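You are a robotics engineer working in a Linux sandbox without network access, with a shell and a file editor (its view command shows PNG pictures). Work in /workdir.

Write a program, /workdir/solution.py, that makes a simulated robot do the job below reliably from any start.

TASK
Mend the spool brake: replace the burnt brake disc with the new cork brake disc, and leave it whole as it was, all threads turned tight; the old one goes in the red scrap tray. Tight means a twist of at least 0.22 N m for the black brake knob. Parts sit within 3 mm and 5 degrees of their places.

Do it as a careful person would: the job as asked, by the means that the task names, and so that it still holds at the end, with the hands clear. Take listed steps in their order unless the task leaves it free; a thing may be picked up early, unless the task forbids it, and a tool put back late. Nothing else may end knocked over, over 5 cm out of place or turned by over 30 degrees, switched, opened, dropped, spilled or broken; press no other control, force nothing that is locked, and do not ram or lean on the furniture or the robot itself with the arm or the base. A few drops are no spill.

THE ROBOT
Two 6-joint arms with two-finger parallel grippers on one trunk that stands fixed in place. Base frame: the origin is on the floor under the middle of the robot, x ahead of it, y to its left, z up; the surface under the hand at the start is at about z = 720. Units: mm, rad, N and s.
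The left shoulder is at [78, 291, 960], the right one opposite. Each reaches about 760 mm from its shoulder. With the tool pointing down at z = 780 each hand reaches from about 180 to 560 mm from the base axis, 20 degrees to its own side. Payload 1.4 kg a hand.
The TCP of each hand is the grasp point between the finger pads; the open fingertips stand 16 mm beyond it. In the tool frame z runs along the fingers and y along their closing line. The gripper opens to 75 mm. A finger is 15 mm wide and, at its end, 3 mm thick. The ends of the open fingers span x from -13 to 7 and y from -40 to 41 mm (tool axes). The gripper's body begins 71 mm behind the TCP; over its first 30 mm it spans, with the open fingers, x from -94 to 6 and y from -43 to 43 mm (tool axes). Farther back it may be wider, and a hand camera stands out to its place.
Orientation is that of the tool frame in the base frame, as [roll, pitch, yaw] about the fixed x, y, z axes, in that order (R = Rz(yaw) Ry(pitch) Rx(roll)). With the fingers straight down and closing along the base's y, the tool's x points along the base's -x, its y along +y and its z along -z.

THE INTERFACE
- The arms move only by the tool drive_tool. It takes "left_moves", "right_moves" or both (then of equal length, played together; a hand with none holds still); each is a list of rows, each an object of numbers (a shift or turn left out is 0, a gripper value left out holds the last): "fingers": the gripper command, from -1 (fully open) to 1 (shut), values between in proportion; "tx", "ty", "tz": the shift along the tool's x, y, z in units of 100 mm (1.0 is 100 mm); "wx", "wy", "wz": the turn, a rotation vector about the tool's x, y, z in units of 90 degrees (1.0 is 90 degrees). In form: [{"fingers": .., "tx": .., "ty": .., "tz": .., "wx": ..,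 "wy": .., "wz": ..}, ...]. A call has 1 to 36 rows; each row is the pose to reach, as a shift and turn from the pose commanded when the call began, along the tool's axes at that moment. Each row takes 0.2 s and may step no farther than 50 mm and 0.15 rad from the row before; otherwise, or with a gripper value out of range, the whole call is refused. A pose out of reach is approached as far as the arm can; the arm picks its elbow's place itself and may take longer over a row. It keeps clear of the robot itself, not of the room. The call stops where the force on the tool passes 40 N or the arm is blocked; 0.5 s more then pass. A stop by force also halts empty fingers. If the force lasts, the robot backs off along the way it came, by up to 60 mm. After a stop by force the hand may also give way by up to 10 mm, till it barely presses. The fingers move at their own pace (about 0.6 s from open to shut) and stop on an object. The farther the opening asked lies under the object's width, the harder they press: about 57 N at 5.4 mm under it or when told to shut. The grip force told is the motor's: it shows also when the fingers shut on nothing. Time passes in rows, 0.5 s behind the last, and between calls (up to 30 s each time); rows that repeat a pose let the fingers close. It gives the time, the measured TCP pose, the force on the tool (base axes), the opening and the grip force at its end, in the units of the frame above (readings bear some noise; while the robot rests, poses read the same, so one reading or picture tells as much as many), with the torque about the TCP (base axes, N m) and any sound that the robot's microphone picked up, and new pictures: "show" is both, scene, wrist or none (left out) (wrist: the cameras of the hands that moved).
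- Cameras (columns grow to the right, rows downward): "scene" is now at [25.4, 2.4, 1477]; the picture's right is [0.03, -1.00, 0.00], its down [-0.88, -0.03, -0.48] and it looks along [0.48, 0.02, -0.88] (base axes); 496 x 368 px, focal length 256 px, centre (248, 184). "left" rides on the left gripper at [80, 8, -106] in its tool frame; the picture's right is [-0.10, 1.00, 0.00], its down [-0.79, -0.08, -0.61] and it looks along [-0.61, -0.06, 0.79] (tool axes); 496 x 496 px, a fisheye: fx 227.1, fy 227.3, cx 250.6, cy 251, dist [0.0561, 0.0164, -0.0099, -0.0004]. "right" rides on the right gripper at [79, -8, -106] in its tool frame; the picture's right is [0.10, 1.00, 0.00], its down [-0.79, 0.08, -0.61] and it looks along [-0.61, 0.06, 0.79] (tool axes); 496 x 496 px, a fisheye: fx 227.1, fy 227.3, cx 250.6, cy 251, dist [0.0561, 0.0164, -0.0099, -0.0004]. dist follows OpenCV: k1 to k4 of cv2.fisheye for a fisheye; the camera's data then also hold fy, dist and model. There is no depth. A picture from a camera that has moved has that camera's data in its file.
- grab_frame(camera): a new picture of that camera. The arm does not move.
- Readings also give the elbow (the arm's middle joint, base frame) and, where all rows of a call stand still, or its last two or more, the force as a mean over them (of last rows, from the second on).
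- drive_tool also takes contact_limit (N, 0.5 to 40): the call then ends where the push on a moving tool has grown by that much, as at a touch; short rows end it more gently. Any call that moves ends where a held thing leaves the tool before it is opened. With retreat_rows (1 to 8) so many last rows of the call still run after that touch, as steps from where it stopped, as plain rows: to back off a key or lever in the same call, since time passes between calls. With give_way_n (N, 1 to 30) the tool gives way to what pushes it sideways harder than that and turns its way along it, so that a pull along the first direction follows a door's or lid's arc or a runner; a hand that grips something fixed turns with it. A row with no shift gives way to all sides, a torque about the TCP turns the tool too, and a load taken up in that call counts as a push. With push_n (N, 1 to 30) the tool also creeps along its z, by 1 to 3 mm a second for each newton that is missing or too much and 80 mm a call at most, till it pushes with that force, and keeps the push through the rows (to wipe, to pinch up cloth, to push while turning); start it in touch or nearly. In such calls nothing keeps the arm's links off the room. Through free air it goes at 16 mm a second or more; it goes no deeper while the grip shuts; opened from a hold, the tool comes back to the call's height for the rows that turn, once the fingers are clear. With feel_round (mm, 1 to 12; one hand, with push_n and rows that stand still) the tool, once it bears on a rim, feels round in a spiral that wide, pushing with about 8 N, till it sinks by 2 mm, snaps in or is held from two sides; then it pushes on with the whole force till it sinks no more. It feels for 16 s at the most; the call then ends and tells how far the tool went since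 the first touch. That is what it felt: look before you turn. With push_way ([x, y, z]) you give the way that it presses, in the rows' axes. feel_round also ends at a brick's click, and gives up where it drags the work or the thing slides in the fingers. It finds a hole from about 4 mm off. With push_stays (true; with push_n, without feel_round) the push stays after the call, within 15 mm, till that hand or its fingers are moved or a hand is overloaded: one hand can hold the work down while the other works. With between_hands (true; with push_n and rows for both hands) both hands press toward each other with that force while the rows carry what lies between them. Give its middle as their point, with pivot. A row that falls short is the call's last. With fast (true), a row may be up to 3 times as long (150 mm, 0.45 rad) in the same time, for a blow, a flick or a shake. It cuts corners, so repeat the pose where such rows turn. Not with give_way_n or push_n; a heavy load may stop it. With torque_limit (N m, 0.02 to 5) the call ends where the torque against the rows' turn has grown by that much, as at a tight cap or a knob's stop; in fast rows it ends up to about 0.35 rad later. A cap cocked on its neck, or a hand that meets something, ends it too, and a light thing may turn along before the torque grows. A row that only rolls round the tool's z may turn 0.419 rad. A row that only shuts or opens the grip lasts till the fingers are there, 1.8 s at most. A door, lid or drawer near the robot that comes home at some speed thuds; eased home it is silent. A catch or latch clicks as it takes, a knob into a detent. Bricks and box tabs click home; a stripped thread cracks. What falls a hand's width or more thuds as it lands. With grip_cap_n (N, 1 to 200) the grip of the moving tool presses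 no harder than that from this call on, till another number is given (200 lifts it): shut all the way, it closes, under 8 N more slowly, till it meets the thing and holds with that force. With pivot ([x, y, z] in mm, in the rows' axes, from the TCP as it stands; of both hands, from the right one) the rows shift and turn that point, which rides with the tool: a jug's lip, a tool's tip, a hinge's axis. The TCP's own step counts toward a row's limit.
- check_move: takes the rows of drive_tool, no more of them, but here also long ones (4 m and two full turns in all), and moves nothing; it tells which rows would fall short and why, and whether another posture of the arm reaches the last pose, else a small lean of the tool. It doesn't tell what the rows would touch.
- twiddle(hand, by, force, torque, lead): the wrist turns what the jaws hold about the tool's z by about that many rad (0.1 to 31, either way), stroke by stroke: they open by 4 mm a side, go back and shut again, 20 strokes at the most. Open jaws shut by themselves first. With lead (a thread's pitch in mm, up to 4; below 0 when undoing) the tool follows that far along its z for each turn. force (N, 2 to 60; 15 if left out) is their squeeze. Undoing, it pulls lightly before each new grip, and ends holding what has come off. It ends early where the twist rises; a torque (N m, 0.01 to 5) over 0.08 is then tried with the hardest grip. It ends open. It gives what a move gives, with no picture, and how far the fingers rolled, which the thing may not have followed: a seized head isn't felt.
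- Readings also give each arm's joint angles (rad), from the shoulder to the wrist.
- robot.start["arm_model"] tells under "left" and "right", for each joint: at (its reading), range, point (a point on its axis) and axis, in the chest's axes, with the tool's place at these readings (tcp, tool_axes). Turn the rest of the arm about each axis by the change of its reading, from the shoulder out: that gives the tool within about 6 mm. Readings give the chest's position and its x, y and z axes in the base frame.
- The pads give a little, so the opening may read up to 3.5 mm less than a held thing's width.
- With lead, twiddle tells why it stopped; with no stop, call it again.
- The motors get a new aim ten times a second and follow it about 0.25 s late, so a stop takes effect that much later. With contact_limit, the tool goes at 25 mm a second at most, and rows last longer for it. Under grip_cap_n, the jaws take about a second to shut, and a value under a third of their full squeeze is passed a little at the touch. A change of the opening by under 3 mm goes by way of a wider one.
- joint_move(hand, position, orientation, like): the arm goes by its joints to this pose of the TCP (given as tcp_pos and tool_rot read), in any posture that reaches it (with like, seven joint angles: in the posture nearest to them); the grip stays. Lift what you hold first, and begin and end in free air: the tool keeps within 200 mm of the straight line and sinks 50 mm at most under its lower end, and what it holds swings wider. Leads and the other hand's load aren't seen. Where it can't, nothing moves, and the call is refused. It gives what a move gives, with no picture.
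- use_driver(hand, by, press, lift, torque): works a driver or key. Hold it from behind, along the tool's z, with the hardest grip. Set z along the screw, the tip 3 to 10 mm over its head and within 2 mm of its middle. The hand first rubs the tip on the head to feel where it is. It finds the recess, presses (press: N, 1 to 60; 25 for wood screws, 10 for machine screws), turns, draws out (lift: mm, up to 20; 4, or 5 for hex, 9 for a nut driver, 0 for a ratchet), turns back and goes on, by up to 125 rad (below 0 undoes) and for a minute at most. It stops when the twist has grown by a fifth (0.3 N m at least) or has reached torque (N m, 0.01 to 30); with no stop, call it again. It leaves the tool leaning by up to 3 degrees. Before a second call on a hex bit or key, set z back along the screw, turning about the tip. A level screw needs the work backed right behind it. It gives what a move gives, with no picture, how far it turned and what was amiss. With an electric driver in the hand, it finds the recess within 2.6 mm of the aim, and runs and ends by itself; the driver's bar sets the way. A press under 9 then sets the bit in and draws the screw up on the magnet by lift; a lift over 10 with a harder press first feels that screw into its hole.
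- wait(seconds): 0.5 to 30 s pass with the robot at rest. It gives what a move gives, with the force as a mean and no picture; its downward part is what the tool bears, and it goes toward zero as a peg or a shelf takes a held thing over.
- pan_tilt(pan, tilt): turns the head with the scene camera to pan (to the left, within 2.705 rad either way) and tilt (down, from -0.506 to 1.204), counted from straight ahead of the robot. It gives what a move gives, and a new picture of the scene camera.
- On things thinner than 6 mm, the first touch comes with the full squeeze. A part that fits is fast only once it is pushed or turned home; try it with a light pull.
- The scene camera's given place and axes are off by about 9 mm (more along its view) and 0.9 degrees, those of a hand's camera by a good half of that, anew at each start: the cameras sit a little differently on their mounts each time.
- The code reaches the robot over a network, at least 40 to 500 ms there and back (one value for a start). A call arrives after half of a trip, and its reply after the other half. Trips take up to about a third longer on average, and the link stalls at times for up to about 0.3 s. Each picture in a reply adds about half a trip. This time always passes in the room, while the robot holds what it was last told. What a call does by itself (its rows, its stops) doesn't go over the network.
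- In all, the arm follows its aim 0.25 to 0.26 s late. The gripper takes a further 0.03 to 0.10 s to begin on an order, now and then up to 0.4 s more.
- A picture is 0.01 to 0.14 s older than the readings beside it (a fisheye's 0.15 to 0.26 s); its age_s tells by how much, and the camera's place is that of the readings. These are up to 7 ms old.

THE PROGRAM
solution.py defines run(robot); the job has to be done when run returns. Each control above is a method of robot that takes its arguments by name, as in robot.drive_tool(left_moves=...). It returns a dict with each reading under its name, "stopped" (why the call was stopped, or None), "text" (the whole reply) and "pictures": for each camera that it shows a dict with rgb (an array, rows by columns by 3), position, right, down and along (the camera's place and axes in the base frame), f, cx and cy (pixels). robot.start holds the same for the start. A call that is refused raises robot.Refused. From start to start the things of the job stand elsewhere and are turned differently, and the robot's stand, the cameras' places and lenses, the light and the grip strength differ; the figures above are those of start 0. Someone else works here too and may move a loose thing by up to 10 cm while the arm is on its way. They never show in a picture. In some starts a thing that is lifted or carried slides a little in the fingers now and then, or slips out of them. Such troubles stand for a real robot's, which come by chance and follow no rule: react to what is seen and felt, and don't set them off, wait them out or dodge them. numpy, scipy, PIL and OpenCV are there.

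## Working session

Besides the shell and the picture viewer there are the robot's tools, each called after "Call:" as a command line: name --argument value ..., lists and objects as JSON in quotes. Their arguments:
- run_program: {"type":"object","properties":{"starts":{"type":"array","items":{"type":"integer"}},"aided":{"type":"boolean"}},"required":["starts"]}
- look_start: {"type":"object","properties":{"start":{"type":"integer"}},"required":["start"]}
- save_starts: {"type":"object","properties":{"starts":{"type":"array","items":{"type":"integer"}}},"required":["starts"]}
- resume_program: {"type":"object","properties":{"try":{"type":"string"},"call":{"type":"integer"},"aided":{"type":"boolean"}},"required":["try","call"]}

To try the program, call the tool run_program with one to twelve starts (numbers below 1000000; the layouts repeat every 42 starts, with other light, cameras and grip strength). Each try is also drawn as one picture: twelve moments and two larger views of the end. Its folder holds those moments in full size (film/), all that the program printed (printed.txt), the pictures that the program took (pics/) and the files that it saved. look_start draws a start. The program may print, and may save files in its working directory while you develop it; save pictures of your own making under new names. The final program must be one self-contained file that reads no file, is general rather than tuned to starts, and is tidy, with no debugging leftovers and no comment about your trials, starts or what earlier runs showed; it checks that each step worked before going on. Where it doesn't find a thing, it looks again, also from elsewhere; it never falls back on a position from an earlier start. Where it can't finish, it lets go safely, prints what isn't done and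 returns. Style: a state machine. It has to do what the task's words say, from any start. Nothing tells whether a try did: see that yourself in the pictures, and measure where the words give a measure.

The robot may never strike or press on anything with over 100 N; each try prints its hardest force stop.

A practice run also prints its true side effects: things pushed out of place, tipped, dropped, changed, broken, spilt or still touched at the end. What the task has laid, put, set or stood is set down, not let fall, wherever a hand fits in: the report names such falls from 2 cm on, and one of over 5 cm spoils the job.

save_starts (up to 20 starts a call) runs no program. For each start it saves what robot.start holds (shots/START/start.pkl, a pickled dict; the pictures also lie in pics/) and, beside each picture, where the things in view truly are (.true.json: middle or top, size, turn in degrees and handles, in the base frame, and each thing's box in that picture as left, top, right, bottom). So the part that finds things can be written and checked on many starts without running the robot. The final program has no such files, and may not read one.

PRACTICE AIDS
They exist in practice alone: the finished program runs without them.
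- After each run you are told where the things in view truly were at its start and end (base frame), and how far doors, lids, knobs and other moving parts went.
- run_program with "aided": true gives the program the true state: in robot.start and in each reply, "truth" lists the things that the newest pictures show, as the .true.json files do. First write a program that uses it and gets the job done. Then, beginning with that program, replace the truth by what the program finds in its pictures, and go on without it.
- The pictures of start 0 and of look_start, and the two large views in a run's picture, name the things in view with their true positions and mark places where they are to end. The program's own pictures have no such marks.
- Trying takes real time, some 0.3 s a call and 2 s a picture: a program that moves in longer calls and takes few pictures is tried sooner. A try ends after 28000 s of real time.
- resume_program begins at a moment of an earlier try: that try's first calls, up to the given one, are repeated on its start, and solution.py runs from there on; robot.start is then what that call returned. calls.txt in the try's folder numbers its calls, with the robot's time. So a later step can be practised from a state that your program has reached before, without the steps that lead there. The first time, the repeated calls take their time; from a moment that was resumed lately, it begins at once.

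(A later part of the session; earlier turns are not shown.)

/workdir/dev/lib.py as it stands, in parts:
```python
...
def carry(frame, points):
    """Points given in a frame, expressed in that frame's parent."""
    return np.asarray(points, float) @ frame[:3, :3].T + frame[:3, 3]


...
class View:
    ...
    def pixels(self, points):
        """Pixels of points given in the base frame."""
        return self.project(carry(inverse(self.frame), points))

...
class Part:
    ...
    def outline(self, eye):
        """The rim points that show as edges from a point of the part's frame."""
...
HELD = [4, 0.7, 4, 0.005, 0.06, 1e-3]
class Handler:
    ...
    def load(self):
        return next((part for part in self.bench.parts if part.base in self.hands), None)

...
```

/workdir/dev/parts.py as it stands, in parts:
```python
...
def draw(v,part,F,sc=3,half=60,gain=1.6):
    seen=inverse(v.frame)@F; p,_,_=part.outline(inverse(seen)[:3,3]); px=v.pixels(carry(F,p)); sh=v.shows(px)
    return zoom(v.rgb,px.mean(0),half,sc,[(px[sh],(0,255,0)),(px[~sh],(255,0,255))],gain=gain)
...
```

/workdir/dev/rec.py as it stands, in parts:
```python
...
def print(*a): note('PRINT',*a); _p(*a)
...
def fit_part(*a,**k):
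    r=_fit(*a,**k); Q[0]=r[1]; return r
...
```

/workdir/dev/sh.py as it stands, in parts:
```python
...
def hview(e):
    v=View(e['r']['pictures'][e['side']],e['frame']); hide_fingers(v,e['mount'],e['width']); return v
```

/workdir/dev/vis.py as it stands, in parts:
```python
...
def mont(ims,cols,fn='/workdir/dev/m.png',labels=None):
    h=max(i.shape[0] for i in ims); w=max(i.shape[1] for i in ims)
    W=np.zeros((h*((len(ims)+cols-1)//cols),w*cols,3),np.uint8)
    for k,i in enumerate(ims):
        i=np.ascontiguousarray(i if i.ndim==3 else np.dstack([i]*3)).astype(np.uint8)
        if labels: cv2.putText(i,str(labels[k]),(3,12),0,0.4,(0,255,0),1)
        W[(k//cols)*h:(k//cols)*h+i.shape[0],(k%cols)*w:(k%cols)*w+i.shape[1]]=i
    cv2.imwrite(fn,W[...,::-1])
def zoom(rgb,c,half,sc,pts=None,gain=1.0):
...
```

```bash
cd /workdir && cat src/70_handling.py src/90_job.py
```

```text
# ---------------------------------------------------------------- handling the parts

LYING = [5, 5, 5, 0.03, 0.03, 1e-3]
SEATED = [1.5, 1.5, 5, 0.04, 0.04, 1e-3]
HELD = [4, 0.7, 4, 0.005, 0.06, 1e-3]


class Handler:
    """Picks parts up and sets them down, with one hand at work and the other at rest."""

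    def __init__(self, robot):
        self.robot, self.bench = robot, Bench()
        self.hands = [Hand(robot, "left"), Hand(robot, "right")]
        self.hand = None

    @property
    def load(self):
        return next((part for part in self.bench.parts if part.base in self.hands), None)

    # ------------------------------------------------------------ moving

    def rest(self):
        """Takes the working hand out of the way."""
        hand = self.hand
        if hand is not None:
            porch = hand.porch(hand.aim)
            level = Planner(self.bench, None).safe_level(hand, hand.aim, porch, None)
            hand.go(raised(hand.aim, np.clip(level - hand.aim[2, 3], 0, 90)), porch, hand.rest_pose(),
                    step=45, opening=OPEN)
        self.hand = None

    def travel(self, hand, part, goal, **options):
        """Takes the hand over everything in its way, as low as it can, and returns its view."""
        start, stations = hand.aim, []
        if hand is not self.hand:
            self.rest()
            start = hand.porch(goal)
            stations, self.hand = [start], hand
        hold = part.local if part is self.load else None
        level = Planner(self.bench, part).safe_level(hand, start, goal, hold)
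        stations += [raised(frame, level - frame[2, 3]) for frame in (start, goal)
                     if level > frame[2, 3]]
        return hand.look(*stations, goal, **options)

    def home_in(self, target, observe, within, tries):
        """Steers the hand by sight to where target() wants it; returns the shift still missing."""
        hand = self.hand
        for _ in range(tries):
            observe(hand.look(hand.steer(target()), step=8))
            distance, angle = gap(hand.frame, target())
            if distance < within and angle < within * DEG:
                break
        return target()[:3, 3] - hand.frame[:3, 3]

    # ------------------------------------------------------------ seeing

    def sight_stand(self, view):
        """Corrects the hand's pose by the stand or, where that has been moved, the stand's."""
        hand, stand = self.hand, self.bench.stand
        seen = fit_stand(view, stand.frame)
        if seen is None:
            rough = stand.find(view, stand.frame[:3, 3], 140)
            seen = None if rough is None else fit_stand(view, rough)
        if seen is None:
            raise Trouble("the stand is not in sight")
        seen = min((seen @ pose(axes=turn(k * 90 * DEG * UP)) for k in range(4)),
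                   key=lambda each: gap(view.frame @ each, stand.frame)[1])
        found = levelled(view.frame @ seen, TABLE)
        distance, angle = gap(found, stand.frame)
        if distance > (15 if hand.corrected else 50) or angle > (6 if hand.corrected else 10) * DEG:
            stand.frame = found
        view.frame = stand.frame @ inverse(seen)
        hand.correct(view.frame)
        for other in self.hands:
            if not other.corrected:
                other.offset = hand.offset * [1, 1, 0]

    def spot_part(self, view, part, middle, half):
        """The part's pose where a view shows it within a square, or None."""
        fits = [fit_part(view, part, pose(point), [8, 8, 10, 0.05, 0.05, 1e-3])
                for point in part_candidates(view, part, middle, half)]
        fits = [(frame, quality) for frame, quality in fits
                if not any(other.colour is part.colour
                           and np.linalg.norm(frame[:2, 3] - other.frame[:2, 3]) < other.radius
                           for other in self.bench.others(part))]
        frame, quality = max(fits, key=lambda fit: fit[1], default=(None, 0))
        return frame if quality > 0.8 else None

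    def sight_part(self, part, view):
        """Brings up to date where a part lies as seen from the working hand."""
        if self.bench.on_axis(part.frame) and part.base is not None:
            self.sight_stand(view)
            return
        frame, quality = fit_part(view, part, part.frame, LYING)
        if quality < 0.8:
            frame = self.spot_part(view, part, part.frame[:3, 3], 130)
        if frame is None:
            part.missing = True
            raise Trouble(f"the {part.name} is not where it was")
        part.put(None, frame)

    def sight_load(self, view):
        """Checks that the hand still holds its part, and sees how that sits in the fingers now."""
        part, hand = self.load, self.hand
        if not self.grips(part):
            raise Trouble(f"the {part.name} has slipped out")
        frame, quality = fit_part(view, part, part.frame, HELD)
        if quality < 0.7:
            wide = [9, 0.7, 9, 0.005, 0.25, 1e-3]
            frame, quality = fit_part(view, part, part.frame, wide, (24, 16, 10, 6, 3, 3))
        if quality > 0.5:
            part.put(hand, frame)
        for each in self.bench.parts:
            if each is part or each.base is part:
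                each.hide(view)
        return quality > 0.5

    def sight_both(self, view):
        if not self.sight_load(view):
            raise Trouble(f"the {self.load.name} does not show in the hand")
        self.sight_stand(view)

    def grips(self, part):
        return -6 < self.hand.width - part.width < 4

    def is_seated(self, part, view):
        frame, quality = fit_part(view, part, self.bench.seat(part), SEATED)
        distance = np.linalg.norm(frame[:3, 3] - self.bench.seat(part)[:3, 3])
        return quality > 0.6 and distance < 3 and slant(frame) < 4 * DEG

    # ------------------------------------------------------------ taking

    def places(self, part, base):
        """Where a part may be set down on the stand, in the tray or (None) on the table."""
        bench = self.bench
        if base is bench.stand:
            return [(0.0, bench.seat(part))]
        if base is bench.tray:
            return [(0.15 * np.hypot(x, y), base.frame @ pose([x, y, base.face]))
                    for x in (0, -12, 12) for y in (0, -25, 25)]
        kept = None
        if part is bench.knob and bench.hub.base is bench.stand:
            route = Planner(bench, bench.hub).route(self.hands, bench.hub.frame, bench.spots(bench.hub))
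            kept = route and route.give.frame
        return bench.spots(part, kept)

    def plan(self, part, base, hands, swing):
        planner, places = Planner(self.bench, part, swing), self.places(part, base)
        return (planner.route(hands, part.frame, places)
                or base and planner.route(hands, part.frame, planner.relays(self.hands, places)))

    def hover(self, part, route):
        """The pose from which the hand looks at a part before it takes it."""
        top = part.frame[2, 3] + part.height
        if self.bench.on_axis(part.frame):
            top = max(top, TABLE + SPINDLE_TOP)
        return raised(grasp(part.frame, route.take.yaw, route.hold),
                      top + 28 - part.frame[2, 3] - part.low)

    def approach(self, part, base, swing=0.0):
        """Brings an open hand over the part, in a posture that will also do for setting it down."""
        route = None
        for _ in range(4):
            route = (route and self.plan(part, base, [route.hand], swing)
                     or self.plan(part, base, self.hands, swing))
            if not route:
                raise Trouble(f"no hand can take the {part.name} there")
            if route.hand is self.hand:
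                distance, angle = gap(self.hand.frame, self.hover(part, route))
                if distance < 22 and angle < 15 * DEG and self.hand.width > OPEN - 1:
                    return route
            self.sight_part(part, self.travel(route.hand, part, self.hover(part, route), opening=OPEN))
        raise Trouble(f"the hand does not get over the {part.name}")

    def straddle(self, part, route, rise=0.0):
        """Lowers the open fingers round the part."""
        def target(height):
            return lambda: raised(grasp(part.frame, route.take.yaw, route.hold), rise + height)

        def observe(view):
            self.sight_part(part, view)

        miss = self.home_in(target(part.height - part.low + 8 - rise), observe, 4, 3)
        if np.linalg.norm(miss) < 6:
            miss = self.home_in(target(0), observe, 1.8, 4)
        if np.linalg.norm(miss[:2]) > 3.5 or not -5.5 < miss[2] < 3:
            raise Trouble(f"the fingers do not get round the {part.name}")

    def fetch(self, part, base):
        """Picks the part up and lifts it clear."""
        route = self.approach(part, base, self.swing(part))
        self.straddle(part, route)
        hand, threaded = self.hand, self.bench.on_axis(part.frame)
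        lift = TABLE + SPINDLE_TOP + 20 - part.frame[2, 3] if threaded else 30
        hand.go(opening=0)
        if not self.grips(part):
            raise Trouble(f"the fingers have missed the {part.name}")
        part.put(hand, hand.frame @ route.hold)
        goal = raised(hand.aim, max(lift, 30) + 4)
        self.sight_load(hand.look(goal, step=8))
        if goal[2, 3] - hand.frame[2, 3] > 20:
            raise Trouble(f"the {part.name} does not come up")

    def swing(self, part):
        return 45 * DEG if part is self.bench.knob else 0.0

    # ------------------------------------------------------------ setting down

    def bring(self, part, base):
        """Takes a part to the stand, the tray or (None) the table, or one leg of the way."""
        if self.load is not part:
            self.fetch(part, base)
        planner, places = Planner(self.bench, part, self.swing(part)), self.places(part, base)
        give = planner.posture(self.hand, part.local, places)
        if give is None and base is not None:
            base, give = None, planner.posture(self.hand, part.local, planner.relays(self.hands, places))
        if give is None:
            raise Trouble(f"there is no place for the {part.name}")
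        if base is not self.bench.stand:
            self.set_down(part, base, give)
        elif part is self.bench.knob:
            return give
        else:
            self.slide_on(part, give.yaw)

    def let_go(self, part, base, frame):
        """Opens the fingers, draws them off upward and returns the view from there."""
        hand = self.hand
        hand.go(opening=min(part.width + 22, OPEN))
        part.put(base, frame)
        return hand.look(raised(hand.aim, part.height - part.low + 28), step=12, opening=OPEN)

    def set_down(self, part, base, give):
        hand, bench = self.hand, self.bench
        frame = give.frame
        view = self.travel(hand, part, raised(grasp(frame, give.yaw, part.local), 45))
        self.sight_load(view)
        if base is bench.tray:
            found = bench.tray.find(view, frame[:3, 3], 140)
            if found is None or bench.tray.beyond(frame[:3, 3], found) > -44:
                bench.tray.frame = bench.tray.frame if found is None else found
                raise Trouble("the scrap tray is not where it was")
            bench.tray.frame = found
        elif not bench.is_free(view, frame[:3, 3], part):
            raise Trouble(f"the place for the {part.name} is taken")
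        under = min(part.low, 0)
        hand.go(hand.steer(raised(grasp(frame, give.yaw, part.local), -under - 6)), step=7)
        if not self.grips(part):
            raise Trouble(f"the {part.name} has slipped out")
        view = self.let_go(part, None, pose(part.frame[:3, 3] + under * UP))
        self.sight_part(part, view)
        if base is bench.tray and bench.tray.beyond(part.frame[:3, 3]) < -20:
            part.put(base, part.frame)

    def line_up(self, part, yaw, height, within):
        """Brings the held part onto the spindle's axis, at a height over the table."""
        def target():
            return grasp(raised(self.bench.stand.frame, height), yaw, part.local)

        return self.home_in(target, self.sight_both, within, 5)

    def slide_on(self, part, yaw):
        """Lowers the held part along the spindle and leaves it on its seat."""
        bench = self.bench
        over = grasp(raised(bench.stand.frame, SPINDLE_TOP + 20), yaw, part.local)
        self.sight_both(self.travel(self.hand, part, over))
        if np.linalg.norm(self.line_up(part, yaw, SPINDLE_TOP + 8, 1.5)[:2]) > 2.5:
            raise Trouble(f"the {part.name} does not line up with the spindle")
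        for height in (SPINDLE_TOP - 12, part.seat + 12, part.seat + 1):
            if height < part.frame[2, 3] - TABLE - 3:
                miss = self.line_up(part, yaw, height, 4 if height > part.seat + 1 else 3)
                if miss[2] < -6:
                    raise Trouble(f"the {part.name} does not slide down the spindle")
        view = self.let_go(part, bench.stand, bench.seat(part))
        self.sight_stand(view)
        if not self.is_seated(part, view):
            part.missing = True
            raise Trouble(f"the {part.name} is not on its seat")


# ---------------------------------------------------------------- the job, as a state machine

class Job(Handler):
    """Each state is a method; what is known of the parts decides which comes next."""

    def __init__(self, robot):
        super().__init__(robot)
        self.surveyed = self.tight = False
        self.undone = 0.0       # by how much the knob had to be turned to come off

    def next_state(self):
        bench = self.bench
        if not self.surveyed:
            return self.survey
        if any(part.missing for part in bench.parts):
            return self.search
        if bench.burnt.base is not bench.tray:
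            if bench.knob.base is bench.stand:
                return self.unscrew_knob
            if bench.knob.base is not None:
                return self.park_knob
            if bench.hub.base is not None:
                return self.park_hub
            return self.scrap_burnt_disc
        if bench.cork.base is not bench.stand:
            return self.fit_cork_disc
        if bench.hub.base is not bench.stand:
            return self.fit_hub
        if bench.bush.base is not bench.stand:
            return self.fit_bush
        if bench.knob.base is not bench.stand:
            return self.start_knob
        if not self.tight:
            return self.tighten_knob
        return None

    def survey(self):
        bench = self.bench
        for hand in self.hands:
            hand.go(hand.rest_pose(), step=45)
        view = View(self.robot.pan_tilt(pan=0.0, tilt=1.08)["pictures"]["scene"])
        view.hide(view.pixels(np.array([[x, y, PLATFORM_TOP] for x in (0, PLATFORM_FRONT)
                                        for y in (-PLATFORM_SIDE, PLATFORM_SIDE)])))
        bench.survey(view)
        for part in (bench.burnt, bench.hub, bench.knob):
            part.put(bench.stand, bench.seat(part))
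        bench.bush.put(bench.hub, bench.seat(bench.bush))
        points = part_candidates(view, bench.cork, bench.board.frame[:3, 3] + 22 * UP, 130, 1)
        bench.cork.put(None, pose(points[0]) if len(points) else raised(bench.board.frame, 22))
        self.surveyed = True

    def search(self):
        raise Trouble("no search yet")

    def unscrew_knob(self):
        knob, swing = self.bench.knob, self.swing(self.bench.knob)
        route = self.approach(knob, None, swing)
        self.straddle(knob, route, GRIP_RISE)
        hand, height = self.hand, knob.seat + GRIP_RISE
        strokes = Strokes(self, route.take.yaw, swing, route.hold, height, self.sight_stand, 1)
        while self.undone < 12 * 2 * np.pi:
            strokes.regrip(strokes.end, height, height)
            if not self.grips(knob):
                raise Trouble("the fingers have missed the knob")
            self.undone += 2 * swing
            level = hand.frame[2, 3]
            if strokes.lifts(strokes.sweep(strokes.start, strokes.end, height), strokes.end, height):
                under = SPINDLE_TOP + hand.frame[2, 3] - level
                frame = hand.frame @ route.hold
                knob.put(hand, raised(frame, TABLE + under - frame[2, 3]))
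                self.sight_load(hand.look())
                return
        raise Trouble("the knob does not come off")

    def park_knob(self):
        self.bring(self.bench.knob, None)

    def park_hub(self):
        self.bring(self.bench.hub, None)

    def scrap_burnt_disc(self):
        self.bring(self.bench.burnt, self.bench.tray)

    def fit_cork_disc(self):
        self.bring(self.bench.cork, self.bench.stand)

    def fit_hub(self):
        self.bring(self.bench.hub, self.bench.stand)

    def fit_bush(self):
        bench = self.bench
        if bench.bush.base is bench.hub:
            view = self.hand.look()
            self.sight_stand(view)
            if not self.is_seated(bench.bush, view):
                bench.bush.missing = True
                raise Trouble("the bush is not on its seat")
            bench.bush.put(bench.stand, bench.seat(bench.bush))
        else:
            self.bring(bench.bush, bench.stand)

    def start_knob(self):
        bench, knob = self.bench, self.bench.knob
        give = self.bring(knob, bench.stand)
        if give is None:
            return
        hand, swing = self.hand, self.swing(knob)
        over = grasp(raised(bench.stand.frame, SPINDLE_TOP + 20), give.yaw, knob.local)
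        self.sight_both(self.travel(hand, knob, over))
        strokes = Strokes(self, give.yaw, swing, knob.local, SPINDLE_TOP + 12, self.sight_both, -1)
        for attempt in range(5):
            strokes.hold = knob.local
            strokes.run(strokes.sweep(strokes.end, strokes.start, SPINDLE_TOP + 14))
            miss = self.line_up(knob, give.yaw + strokes.start, SPINDLE_TOP + 4, 0.9)
            self.sight_both(hand.look(raised(hand.aim, -12), step=4))
            note('pressed', attempt, miss, knob.frame[:3, 3] - bench.stand.frame[:3, 3], hand.force)
            strokes.hold = knob.local
            strokes.run(strokes.sweep(strokes.start, strokes.end, SPINDLE_TOP - 8), show="wrist")
            self.sight_both(hand.view())
            note('turned', knob.frame[:3, 3] - bench.stand.frame[:3, 3], hand.force, hand.moment * 100)
            if not strokes.lifts([], strokes.end, SPINDLE_TOP):
                break
        else:
            raise Trouble("the thread does not take")
        knob.put(bench.stand, bench.seat(knob))
        self.strokes = strokes

    def tighten_knob(self):
        strokes, hand, knob = self.strokes, self.hand, self.bench.knob
        swing, turned = self.swing(knob), 0
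        height = SPINDLE_TOP
        for stroke in range(40):
            strokes.regrip(strokes.end, height, knob.seat + GRIP_RISE)
            height = knob.seat + GRIP_RISE
            turned += 2 * swing
            slow = turned > self.undone - 2.1 * np.pi / 2
            stopped = hand.run(strokes.sweep(strokes.start, strokes.end, height, 0.05 if slow else 0.135), torque_limit=0.3)
            note('stroke', stroke, slow, stopped, hand.width, hand.force, hand.moment * 100)
            if stopped:
                break
        for k in range(4):
            hand.look()
            note('hold', hand.force, hand.moment * 100)
            if hand.moment[2] > 0.45: break
            hand.go(swung(hand.aim, hand.aim[:3, 3], -0.04 * UP))
        view = self.let_go(knob, self.bench.stand, self.bench.seat(knob))
        self.sight_stand(view)
        note('seated', self.is_seated(knob, view))
        self.tight = True


def run(robot):
    job = Job(robot)
    troubles = 0
    while troubles < 4:
        state = job.next_state()
        if state is None:
            break
        note('STATE', state.__name__)
        try:
            state()
        except Trouble as trouble:
            troubles += 1
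            note('TROUBLE', trouble)
    if job.load is None:
        job.rest()
```

```bash
cd /workdir && cat dev/rec.py dev/build.sh dev/sh.py dev/parts.py dev/vis.py; for s in 75 51; do echo == $s; cat runs/013_start$s/out.txt | cut -c1-220 | tail -40; done
```

```text
import pickle,traceback,time
np.set_printoptions(precision=1,suppress=True,linewidth=200)
LOG=[]; TRUTH={}; JOB=[]
def _pack(r):
    r=dict(r); r['pictures']={k:dict(p,rgb=cv2.imencode('.png',np.asarray(p['rgb']))[1]) for k,p in (r.get('pictures') or {}).items()}; return r
class Rec:
    def __init__(s,robot):
        s._r=robot; s.start=robot.start; s.Refused=robot.Refused; s._t(robot.start); LOG.append(dict(call='start',kw={},r=_pack(robot.start)))
    def _t(s,r):
        for t in r.get('truth') or []: TRUTH[t['name']]=t
    def __getattr__(s,n):
        def f(**kw):
            r=getattr(s._r,n)(**kw); s._t(r); LOG.append(dict(call=n,kw=kw,r=_pack(r)))
            if r.get('stopped'): note('   stopped:',r['stopped'][:150])
            for l in r['text'].split('\n'):
                if not l.startswith(('left_','right_','chest','head','clock','right joints','left joints','stopped','stops so','truth')) and l.strip(): note('   text:',l[:200])
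            return r
        return f
_f=open('out.txt','w'); _p=print
def note(*a): _p('%3d %4d'%(len(LOG)-1,LOG[-1]['r'].get('clock',0)),*a,file=_f,flush=True)
def print(*a): note('PRINT',*a); _p(*a)
NAMES={'knob':'black brake knob','bush':'red spring bush','hub':'grey spool hub','burnt disc':'burnt brake disc','cork disc':'new cork brake disc'}
def trs(part):
    t=TRUTH.get(NAMES[part.name]); s=TRUTH.get('orange spindle stand')
    if not t or not s: return ''
    return 'TRUE %s t%s y%d'%([int(round(x)) for x in np.array(t['centre'])-[s['centre'][0],s['centre'][1],720+part.height/2]],t.get('tilt'),t['yaw'])
def rel(part): return part.frame[:3,3]-JOB[0].bench.stand.frame[:3,3]
_view=Hand.view
def _v(self):
    v=_view(self); b=JOB[0].bench
    LOG[-1].update(side=self.side,frame=v.frame.copy(),mount=self.mount.copy(),width=self.width,stand=b.stand.frame.copy(),parts={p.name:p.frame for p in b.parts if p.local is not None}); return v
Hand.view=_v
def _wrap(cls,name,after):
    f=getattr(cls,name)
    def g(self,*a,**k):
        r=f(self,*a,**k); after(self,r,*a,**k); return r
    setattr(cls,name,g)
_fit=fit_part; Q=[0]
def fit_part(*a,**k):
    r=_fit(*a,**k); Q[0]=r[1]; return r
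_wrap(Job,'__init__',lambda s,r,robot:JOB.append(s))
def _lean(hold): return round(np.arcsin(inverse(hold)[0,2])/DEG,1)
_wrap(Handler,'approach',lambda s,r,p,*a:note(' route',p.name,r.hand.side,'lean',_lean(r.hold),'cost %.0f'%r.cost,'veer %d'%((r.take.yaw-r.hand.bearing(r.take.frame))/DEG),'to',r.give.frame[:2,3],'off',r.hand.offset,turn_vector(r.hand.tilt)/DEG,'mount',r.hand.calibrated))
_wrap(Handler,'home_in',lambda s,r,*a:note('  home miss',r,'F',s.hand.force,'lag',s.hand.aim[:3,3]-s.hand.frame[:3,3]))
_wrap(Handler,'sight_load',lambda s,r,*a:note('   load',s.load.name,'q%.2f'%Q[0],'w',s.hand.width,s.load.local[:3,3],_lean(s.load.local),'at',rel(s.load),trs(s.load)))
_wrap(Handler,'sight_part',lambda s,r,p,*a:None if p.base is not None else note('   part',p.name,'q%.2f'%Q[0],rel(p),'slant %.1f'%(slant(p.frame)/DEG),trs(p)))
_wrap(Handler,'is_seated',lambda s,r,p,*a:note('  seated',p.name,r,'q%.2f'%Q[0],trs(p)))
_wrap(Handler,'let_go',lambda s,r,p,*a:note('  let go',p.name,trs(p)))
_run=run
def run(robot):
    try: _run(Rec(robot))
    except Exception: note(traceback.format_exc()); raise
    finally: note('END'); pickle.dump(LOG,open('log.pkl','wb'))
#!/bin/bash
# build.sh -> dev/lib.py ; build.sh dev [extra.py] -> logged solution.py ; build.sh final
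cd /workdir; cat src/*.py > dev/lib.py
if [ "$1" = final ]; then cat src/*.py > solution.py
elif [ "$1" = dev ]; then cat src/*.py ${2:+dev/$2} dev/rec.py > solution.py; fi
from lib import *
import pickle,json
from vis import mont,zoom
np.set_printoptions(precision=2,suppress=True,linewidth=200)
def shot(s):
    d=pickle.load(open(f'/workdir/shots/{s}/start.pkl','rb')); T={}
    for c in ('scene','left','right'):
        for t in json.load(open(f'/workdir/shots/{s}/pics/000_{c}.true.json'))['things']: T[t['name']]=t
    return d,T
def up(a): return np.ascontiguousarray(np.clip(a[::-1,::-1]*170,0,255).astype(np.uint8))
import glob
def load(run,start='*'):
    d=glob.glob(f'/workdir/runs/{int(run):03d}_start{start}')[0]; L=pickle.load(open(d+'/log.pkl','rb'))
    for e in L:
        for p in e['r']['pictures'].values():
            if p['rgb'].ndim<3: p['rgb']=cv2.imdecode(p['rgb'],1)
    return L
def hview(e):
    v=View(e['r']['pictures'][e['side']],e['frame']); hide_fingers(v,e['mount'],e['width']); return v
from sh import *
B=Bench(); knob,bush,hub,burnt,cork=B.parts; stand,tray,board=B.stand,B.tray,B.board
def draw(v,part,F,sc=3,half=60,gain=1.6):
    seen=inverse(v.frame)@F; p,_,_=part.outline(inverse(seen)[:3,3]); px=v.pixels(carry(F,p)); sh=v.shows(px)
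    return zoom(v.rgb,px.mean(0),half,sc,[(px[sh],(0,255,0)),(px[~sh],(255,0,255))],gain=gain)
def truth(L):
    T={}
    for e in L:
        for t in e['r'].get('truth') or []: T.setdefault(t['name'],t)
    return T
class Fake:
    def __init__(s,start): s.start=start
from base import *
import cv2
from scipy import ndimage as ndi
from scipy.optimize import least_squares
class Cam:
    def __init__(s,p):
        s.rgb=np.asarray(p['rgb']); s.f=np.array([p['f'],p.get('fy',p['f'])]); s.c=np.array([p['cx'],p['cy']]); s.k=np.array(p['dist']) if 'dist' in p else None
        s.pos=np.array(p['position'],float); s.R=Rot.from_matrix(np.array([p['right'],p['down'],p['along']]).T).as_matrix()
    def proj(s,X):
        X=np.asarray(X,float)
        if s.k is None: return X[...,:2]/X[...,2:]*s.f+s.c
        r=np.hypot(X[...,0],X[...,1])+1e-9; t=np.arctan2(r,X[...,2]); t2=t*t
        td=t*(1+t2*(s.k[0]+t2*(s.k[1]+t2*(s.k[2]+t2*s.k[3]))))
        return X[...,:2]*(td/r)[...,None]*s.f+s.c
    def ray(s,uv):
        m=(np.asarray(uv,float)-s.c)/s.f
        if s.k is None: d=np.concatenate([m,np.ones(m.shape[:-1]+(1,))],-1); return d/np.linalg.norm(d,axis=-1,keepdims=True)
        td=np.linalg.norm(m,axis=-1)+1e-9; t=td.copy()
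        for i in range(8):
            t2=t*t; t=td/(1+t2*(s.k[0]+t2*(s.k[1]+t2*(s.k[2]+t2*s.k[3]))))
        return np.concatenate([m*(np.sin(t)/td)[...,None],np.cos(t)[...,None]],-1)
    def w2p(s,X): return s.proj((np.asarray(X,float)-s.pos)@s.R)
    def plane(s,uv,z):
        d=s.ray(uv)@s.R.T; return s.pos+d*((z-s.pos[2])/d[...,2])[...,None]
def mont(ims,cols,fn='/workdir/dev/m.png',labels=None):
    h=max(i.shape[0] for i in ims); w=max(i.shape[1] for i in ims)
    W=np.zeros((h*((len(ims)+cols-1)//cols),w*cols,3),np.uint8)
    for k,i in enumerate(ims):
        i=np.ascontiguousarray(i if i.ndim==3 else np.dstack([i]*3)).astype(np.uint8)
        if labels: cv2.putText(i,str(labels[k]),(3,12),0,0.4,(0,255,0),1)
        W[(k//cols)*h:(k//cols)*h+i.shape[0],(k%cols)*w:(k%cols)*w+i.shape[1]]=i
    cv2.imwrite(fn,W[...,::-1])
def zoom(rgb,c,half,sc,pts=None,gain=1.0):
    M=np.array([[sc,0,(half-c[0])*sc],[0,sc,(half-c[1])*sc]],float)
    im=cv2.warpAffine(rgb,M,(int(2*half*sc),)*2,flags=cv2.INTER_CUBIC)
    if gain!=1: im=(255*(np.clip(im,0,255)/255.)**(1/gain)).astype(np.uint8)
    for P,col in (pts or []):
        for p in np.reshape(P,(-1,2)):
            q=M[:,:2]@p+M[:,2]
            if np.all(np.abs(q)<1e4): cv2.circle(im,(int(round(q[0])),int(round(q[1]))),1,col,-1)
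    return im
def find_edges(img,uv,n,reach,floor):
    """strongest rise of img along n; returns offset, strength"""
    s=np.arange(-reach-2,reach+2.01,0.5); t=np.c_[-n[:,1],n[:,0]]
    prof=0
    for a in (-1,0,1):
        P=uv[:,None]+s[None,:,None]*n[:,None]+a*t[:,None]
        prof=prof+ndi.map_coordinates(img,[P[...,1],P[...,0]],order=1,mode='nearest')/3
    g=ndi.gaussian_filter1d(prof,1.5,axis=1,order=1,mode='nearest')*2
    w=g*np.exp(-0.5*(s/(reach*1.0))**2); w[:,:4]=w[:,-4:]=-1e9
    peak=(g>=np.roll(g,1,1))&(g>np.roll(g,-1,1)); w[~peak]=-1e9
    k=np.clip(w.argmax(1),1,len(s)-2); i=np.arange(len(uv)); a,b,c=g[i,k-1],g[i,k],g[i,k+1]
    off=s[k]+0.5*np.clip(0.5*(a-c)/np.minimum(a-2*b+c,-1e-9),-1,1)
    return off,(w[i,k]>-1e8)&(b>floor),b
== 75
  0    0 STATE survey
  3    8 STATE unscrew_knob
  4   15  route knob left lean 13.0 cost 6 veer 0 to [390. 304.] off [-17.2   4.    3.2] [ 1.6 -0.4 -0.9] mount True
  6   20   home miss [-0.4 -0.4  0.2] F [-1.  -0.1 -0.6] lag [ 1.  -1.5 -0.8]
  8   24   home miss [-1.3 -0.6  0. ] F [-1.3  0.7  0. ] lag [-0.1 -0.6 -2.8]
 61  247    load knob q0.95 w 41.8 [-0.5 -0.3 24.5] 10.8 at [-0.7  3.9 96.4] TRUE [-1, 3, 97] t1 y10
 61  247 STATE park_knob
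 62  251    load knob q0.98 w 41.8 [-0.4 -0.3 24.4] 11.1 at [  0.3 139.3  47.4] TRUE [-1, 137, 49] t2 y-12
 65  258   let go knob TRUE [1, 136, 0] t0 y-12
 65  258    part knob q0.92 [  0.1 137.8  -0.5] slant 0.7 TRUE [1, 136, 0] t0 y-12
 65  258 STATE park_hub
 66  261  route hub left lean 13.0 cost 6 veer 0 to [374.  24.] off [-16.8   4.3   3. ] [ 1.5 -0.4 -0.9] mount True
 67  264   home miss [-0.9  0.8 -1.9] F [-0.2  0.3 -1.1] lag [-1.  -3.3 -2. ]
 71  272   home miss [1.5 0.5 1. ] F [ 0.5 -1.  -0.5] lag [ 1.7 -2.3  1.5]
 73  277    load hub q0.72 w 48.7 [ 3.8 -0.4 30.7] 10.2 at [ -2.2   0.3 100. ] TRUE [-2, 0, 100] t0 y2
 74  280    load hub q0.74 w 48.6 [ 3.8 -0.3 30.9] 11.6 at [ -15.2 -142.9   47.5] TRUE [-11, -140, 46] t3 y-20
 77  287   let go hub TRUE [-10, -140, 0] t0 y-21
 77  287    part hub q0.81 [ -13.5 -143.5    1.1] slant 0.8 TRUE [-10, -140, 0] t0 y-21
 77  287 STATE scrap_burnt_disc
 78  291  route burnt disc left lean 35.0 cost 8 veer 0 to [556.9  30.9] off [-19.2   2.1   1.2] [ 2.7 -0.5 -0.6] mount True
 79  295   home miss [-2.2  0.7 -1.4] F [0.2 0.5 0.2] lag [-0.9 -0.9 -2.4]
 80  297   home miss [-0.7 -0.4 -1.2] F [ 0.3 -0.2 -0.2] lag [-1.4 -1.  -3.6]
 82  302    load burnt disc q0.76 w 54.8 [ 1.8 -1.1 19.5] 36.6 at [-0.3 -1.2 99.3] TRUE [-2, 1, 100] t2 y2
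 83  306    load burnt disc q0.76 w 54.8 [ 0.5 -1.6 24.1] 39.3 at [ 172.4 -137.6   51.9] TRUE [170, -130, 54] t3 y-3
 86  312   let go burnt disc TRUE [168, -131, 4] t0 y-4
 86  312    part burnt disc q0.81 [ 166.6 -133.5    7.6] slant 0.3 TRUE [168, -131, 4] t0 y-4
 86  312 STATE fit_cork_disc
 87  317 TROUBLE the cork disc is not where it was
 87  317 STATE search
 87  317 TROUBLE no search yet
 87  317 STATE search
 87  317 TROUBLE no search yet
 87  317 STATE search
 87  317 TROUBLE no search yet
 88  323 END
== 51
  0    0 STATE survey
  3    7 STATE unscrew_knob
  5   19  route knob right lean 13.0 cost 7 veer 0 to [ 374. -172.] off [ 13.6 -20.7  -3.8] [-4.7  1.   0.5] mount True
  6   21   home miss [-1.3 -1.6 -2.5] F [ 0.4 -0.9  0.7] lag [-1.4  0.2 -2.6]
  7   23   home miss [ 0.4 -0.7 -0.4] F [0.2 0.2 0.7] lag [-1.3 -0.4 -2.7]
 60  245    load knob q0.95 w 41.4 [ 2.1  0.2 20.1] 12.1 at [-2.4 -1.5 98.8] TRUE [-1, 2, 99] t0 y-75
 60  245 STATE park_knob
 61  250    load knob q0.97 w 41.4 [ 0.9  0.1 21.4] 9.2 at [122.  -92.2  44.8] TRUE [111, -78, 48] t2 y-146
 64  256   let go knob TRUE [110, -83, 0] t0 y-147
 64  256    part knob q0.90 [120.1 -99.   -2.4] slant 1.1 TRUE [110, -83, 0] t0 y-147
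 64  256 STATE park_hub
 67  271  route hub left lean 7.0 cost 9 veer 12 to [394. -32.] off [14.8 22.4 -5.6] [3.  1.5 3.3] mount True
 68  273   home miss [-0.1  3.  -2. ] F [-0.5  2.  -0.8] lag [ 0.3  0.4 -1.9]
 69  276   home miss [ 1.   0.7 -1. ] F [ 0.1 -0.6  1.3] lag [ 0.4  1.  -3.5]
 71  281    load hub q0.68 w 47.8 [ 2.8 -0.1 24.3] -6.1 at [ -1.2   3.7 101.1] TRUE [-1, 2, 94] t1 y-67
 71  281 TROUBLE there is no place for the hub
 71  281 STATE park_hub
 71  281 TROUBLE there is no place for the hub
 71  281 STATE park_hub
 71  281 TROUBLE there is no place for the hub
 71  281 STATE park_hub
 71  281 TROUBLE there is no place for the hub
 71  281 END
```

```bash
cd /workdir/dev && ./build.sh && cat > b1.py <<'E'
from parts import *
L=load(13,42)
for i in range(65,73):
    e=L[i]; r=e['r']
    print(i,e['call'],{k:(len(v) if isinstance(v,list) else v) for k,v in e['kw'].items()},r['stopped'],r['left_tcp_pos'],r['left_width'],r['left_ft_force'])
print(L[69]['r']['text'][:900])
print(L[69]['kw']['left_moves'][-1])
ims=[L[i]['r']['pictures']['left']['rgb'] for i in range(65,73) if 'left' in L[i]['r']['pictures']]
mont(ims,4)
E
python b1.py
```

```text
65 drive_tool {'left_moves': 9, 'show': 'wrist'} None [417.9, -17.6, 853.3] 74.9 [-2.4, 1.3, 0.1]
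66 drive_tool {'left_moves': 8, 'show': 'wrist'} None [415.9, -16.7, 811.1] 74.9 [0.0, 0.4, 0.3]
67 drive_tool {'left_moves': 7, 'show': 'wrist'} None [415.0, -17.3, 777.4] 74.9 [0.0, 0.3, 0.9]
68 drive_tool {'left_moves': 1} None [413.9, -18.0, 777.4] 49.2 [-0.7, -0.1, 1.8]
69 drive_tool {'left_moves': 13, 'show': 'wrist'} None [399.8, -4.4, 819.1] 9.0 [-6.1, 5.4, -7.7]
70 drive_tool {'left_moves': 13, 'show': 'wrist'} None [294.9, -95.4, 820.4] 9.0 [0.8, -2.3, 1.2]
71 drive_tool {'left_moves': 3, 'show': 'wrist'} None [294.9, -95.4, 820.4] 9.0 [1.3, -2.2, 1.1]
72 drive_tool {'left_moves': 3, 'show': 'wrist'} None [294.9, -95.4, 820.4] 9.0 [0.0, -1.5, 1.8]
clock: 273.2
left_tcp_pos: [399.8, -4.4, 819.1]
left_tool_rot: [-3.14, 0.183, 2.421]
left_ft_force: [-6.1, 5.4, -7.7]
left_mean force: [-5.38, 4.64, -8.69]
left_moment: [-0.05, -0.12, -0.04]
left_width: 9.0
left_grip_force: 57.2
left_joint angles: [0.73, 0.829, 0.0, 1.283, 0.846, 1.571, 0.009]
left_elbow: [219.7, 158.1, 1137.4]
right_tcp_pos: [251.3, -496.6, 989.6]
right_tool_rot: [-3.14, 0.199, 2.34]
right_ft_force: [0.1, 0.3, -0.9]
right_mean force: [-0.35, 0.04, 0.03]
right_moment: [0.01, -0.02, -0.05]
right_width: 75.2
right_grip_force: 0.1
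right_joint angles: [-0.798, -0.009, 0.0, 1.78, 1.171, 1.574, 0.002]
right_elbow: [72.5, -314.4, 1224.1]
left joints allow a turn about the tool's z of: [2.094, -2.094]
chest position: [0.3, -0.0, 960.1]
chest axes: [[1.0, 0.0, -0.0002], [0.0, 1.0, 0.0], [0.0002, 0.0, 1.0]]
head pan, tilt: [0.0, 1.082]
{'tx': -0.21216565904920798, 'ty': 0.000748452080961215, 'tz': -0.7817193696843322, 'wx': -2.687510670818186e-17, 'wy': -2.447718058409445e-17, 'wz': -5.768224704331156e-17}
```

View /workdir/dev/m.png

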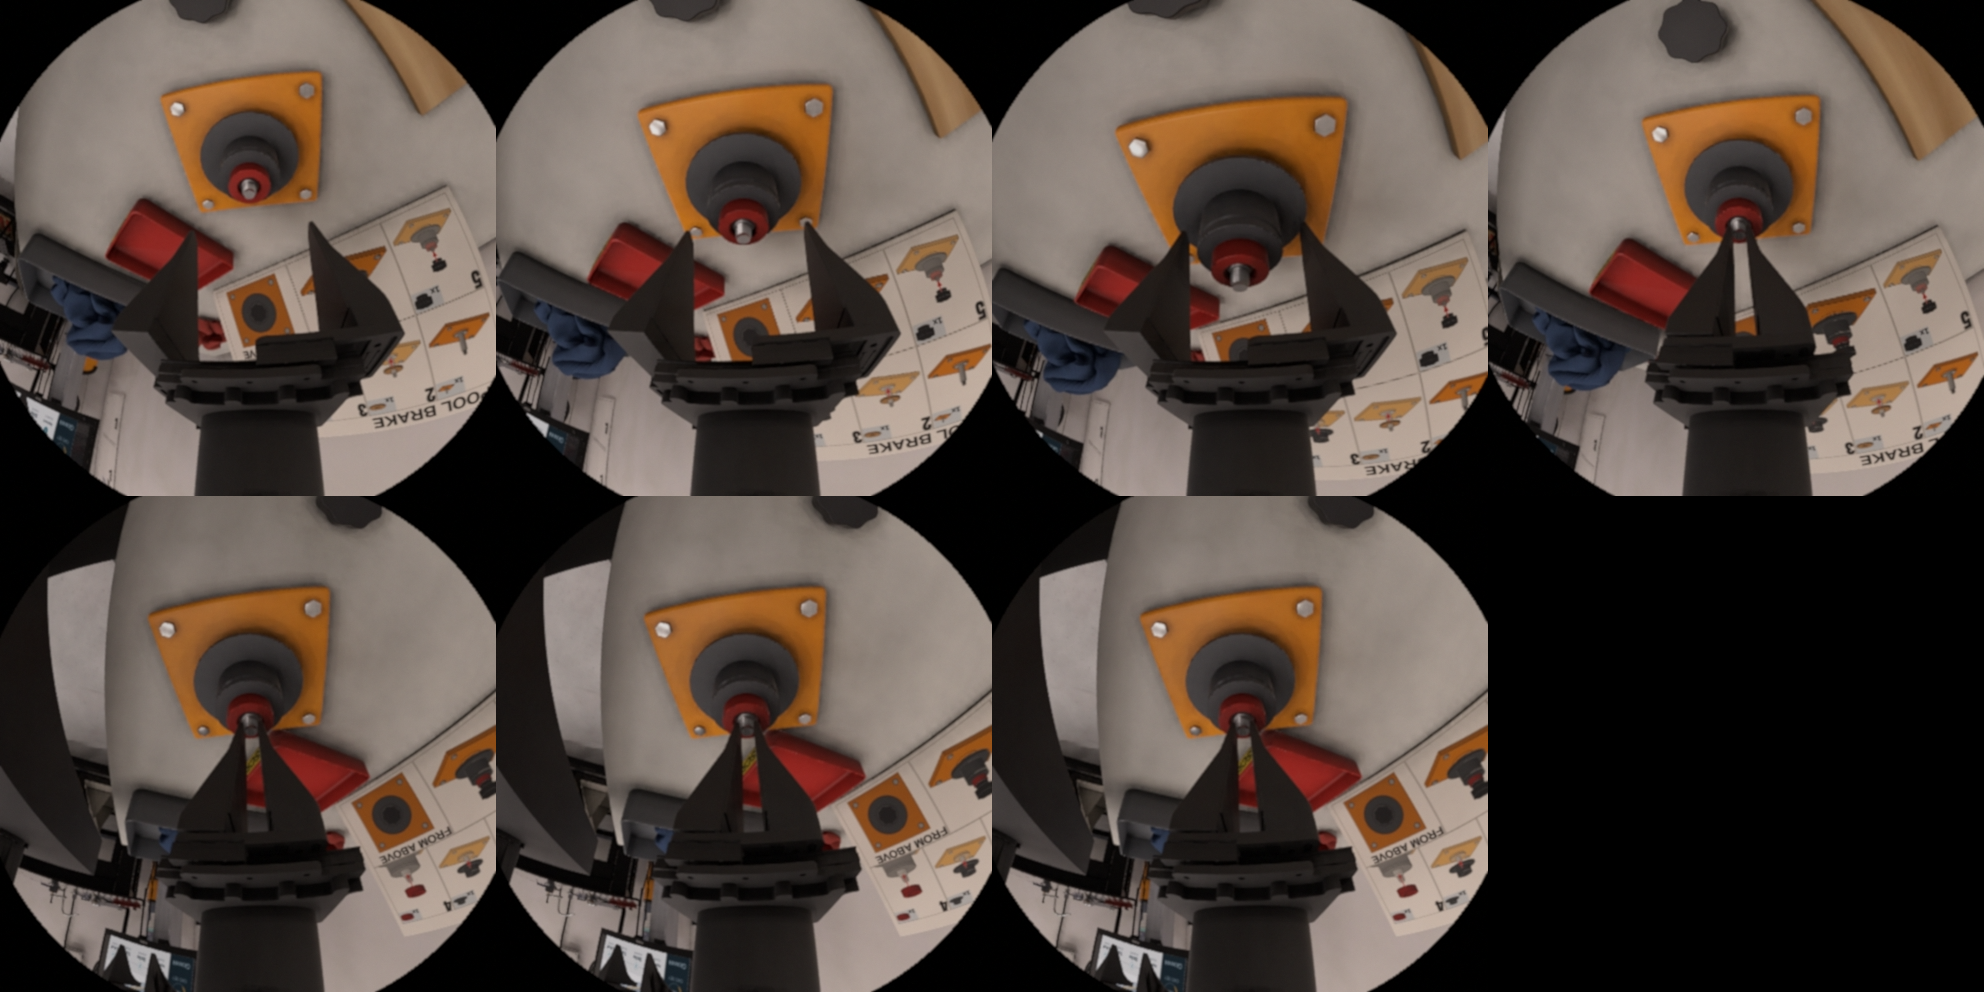

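```bash
cd /workdir/runs/013_start42 && ls . film | head -40; tail -8 calls.txt | cut -c1-400; cat printed.txt | head; cd ../../dev; cat > b1.py <<'E'
from parts import *
L=load(13,42)
for i in (67,68,69):
    r=L[i]['r']; print(i,[ (t['name'],np.round(t['centre'],1),t.get('tilt'),t['yaw']) for t in r.get('truth') or [] if any(k in t['name'] for k in ('hub','bush','stand','burnt'))])
print(L[68]['r']['text'][:500])
E
python b1.py
```

```text
.:
calls.txt
film
film.png
log.pkl
out.txt
pics
printed.txt
solution.py

film:
00_0s.png
01_16s.png
02_28s.png
03_49s.png
04_75s.png
05_102s.png
06_119s.png
07_146s.png
08_172s.png
09_211s.png
10_237s.png
11_281s.png
65 262.3 s drive_tool
66 265.3 s drive_tool
67 267.7 s drive_tool
68 269.8 s drive_tool
69 273.2 s drive_tool
70 277.0 s drive_tool
71 278.9 s drive_tool
72 280.7 s drive_tool
67 [('orange spindle stand', array([415.,  -6., 761.]), 0, -130.0), ('grey spool hub', array([415.,  -6., 762.]), 0, -130.0), ('red spring bush', array([415.,  -6., 786.]), 0, -130.0)]
68 [('orange spindle stand', array([415.,  -6., 761.]), 0, -130.0), ('grey spool hub', array([415.,  -6., 762.]), 0, -130.0), ('red spring bush', array([415.,  -6., 786.]), 0, -130.0)]
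69 [('orange spindle stand', array([402.,   5., 761.]), 0, -130.0), ('grey spool hub', array([402.,   5., 762.]), 0, -128.0), ('red spring bush', array([402.,   5., 786.]), 0, -128.0)]
clock: 269.8
left_tcp_pos: [413.9, -18.0, 777.4]
left_tool_rot: [-3.133, 0.271, 2.422]
left_ft_force: [-0.7, -0.1, 1.8]
left_mean force: [-0.74, 0.19, 1.23]
left_moment: [0.0, 0.03, -0.01]
left_width: 49.2
left_grip_force: 57.1
left_joint angles: [0.73, 0.89, 0.0, 1.353, 0.628, 1.566, 0.01]
left_elbow: [228.7, 148.8, 1128.4]
right_tcp_pos: [251.3, -496.6, 989.6]
right_tool_rot: [-3.14, 0.199, 2.34]
right_ft_force: [0.5, -0.7, -0.6]
right_mean force: [-0.29, -0.06, -0.15]
right_moment: [0.01, 0.0
```

```bash
cd /workdir/dev; cat > b1.py <<'E'
from parts import *
ims=[];lab=[]
for s,idx in ((64,(73,74)),(75,(73,74)),(51,(71,))):
    L=load(13,s)
    for i in idx:
        e=L[i]; v=hview(e); F=L[i+1]['parts']['hub'] if i+1<len(L) and 'parts' in L[i+1] else None
        G=e['parts']['hub']
        F,q=fit_part(v,hub,G,HELD)
        ims.append(draw(v,hub,F,sc=2,half=110)); lab.append(f'{s} {i} q{q:.2f}')
for s,idx in ((64,(88,89)),(75,(87,))):
    L=load(13,s)
    for i in idx:
        e=L[i]; v=hview(e); G=e['parts']['cork disc']
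        px=v.pixels(carry(G,cork.outline(np.zeros(3))[0]))
        ims.append(zoom(v.rgb,(248,248),248,440/496,[(px,(0,255,0))],gain=1.3)); lab.append(f'{s} {i}')
        print(s,i,G[:3,3],[t['centre'] for t in e['r']['truth'] if 'cork' in t['name']], e['frame'][:3,3])
mont(ims,4,labels=lab)
E
python b1.py
```

```text
Traceback (most recent call last):
  File "/workdir/dev/b1.py", line 13, in <module>
    e=L[i]; v=hview(e); G=e['parts']['cork disc']
              ~~~~~^^^
  File "/workdir/dev/sh.py", line 19, in hview
    v=View(e['r']['pictures'][e['side']],e['frame']); hide_fingers(v,e['mount'],e['width']); return v
                              ~^^^^^^^^
KeyError: 'side'
```

View /workdir/dev/m.png

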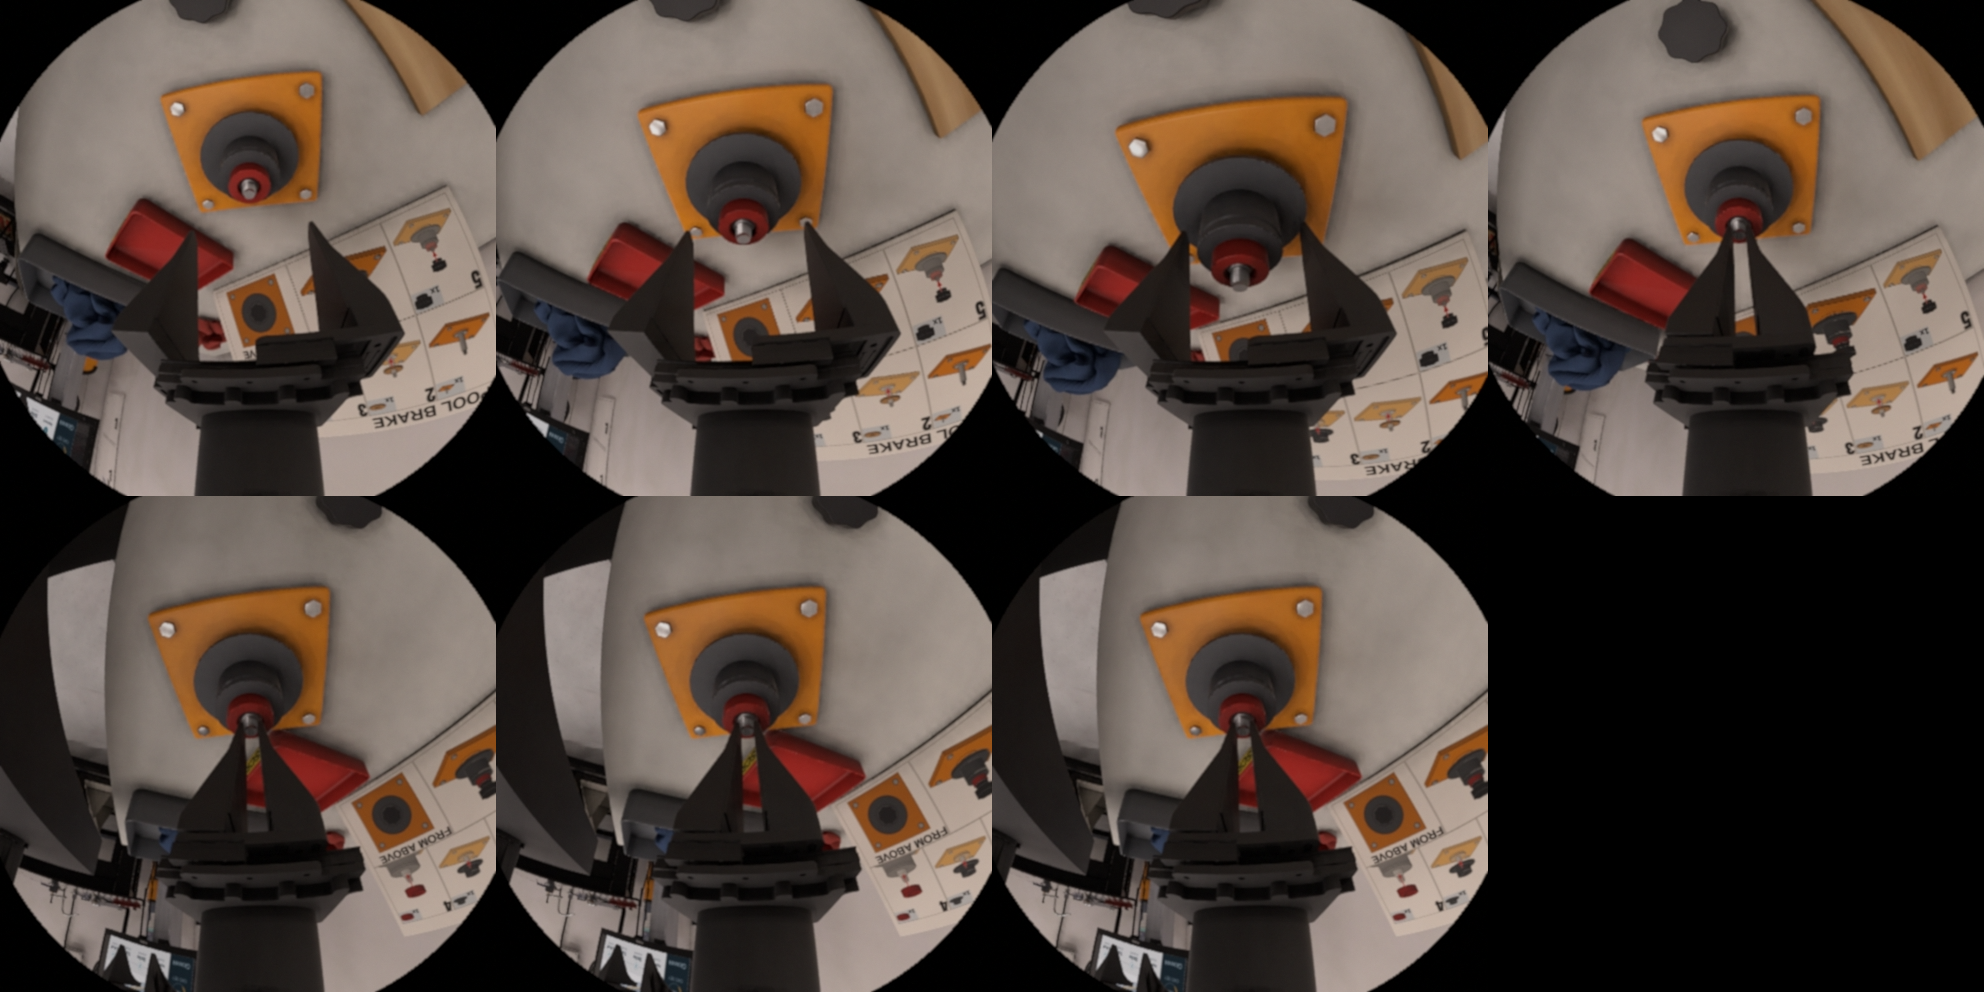

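```bash
cd /workdir/dev; sed -i 's/(64,(88,89))/(64,(89,))/' b1.py; python b1.py
```

```text
64 89 [432.47 240.47 742.  ] [[424.0, 224.0, 745.0]] [324.05 265.06 871.8 ]
75 87 [252.47 308.47 742.  ] [[198.0, 384.0, 745.0]] [199.66 389.85 872.88]
```

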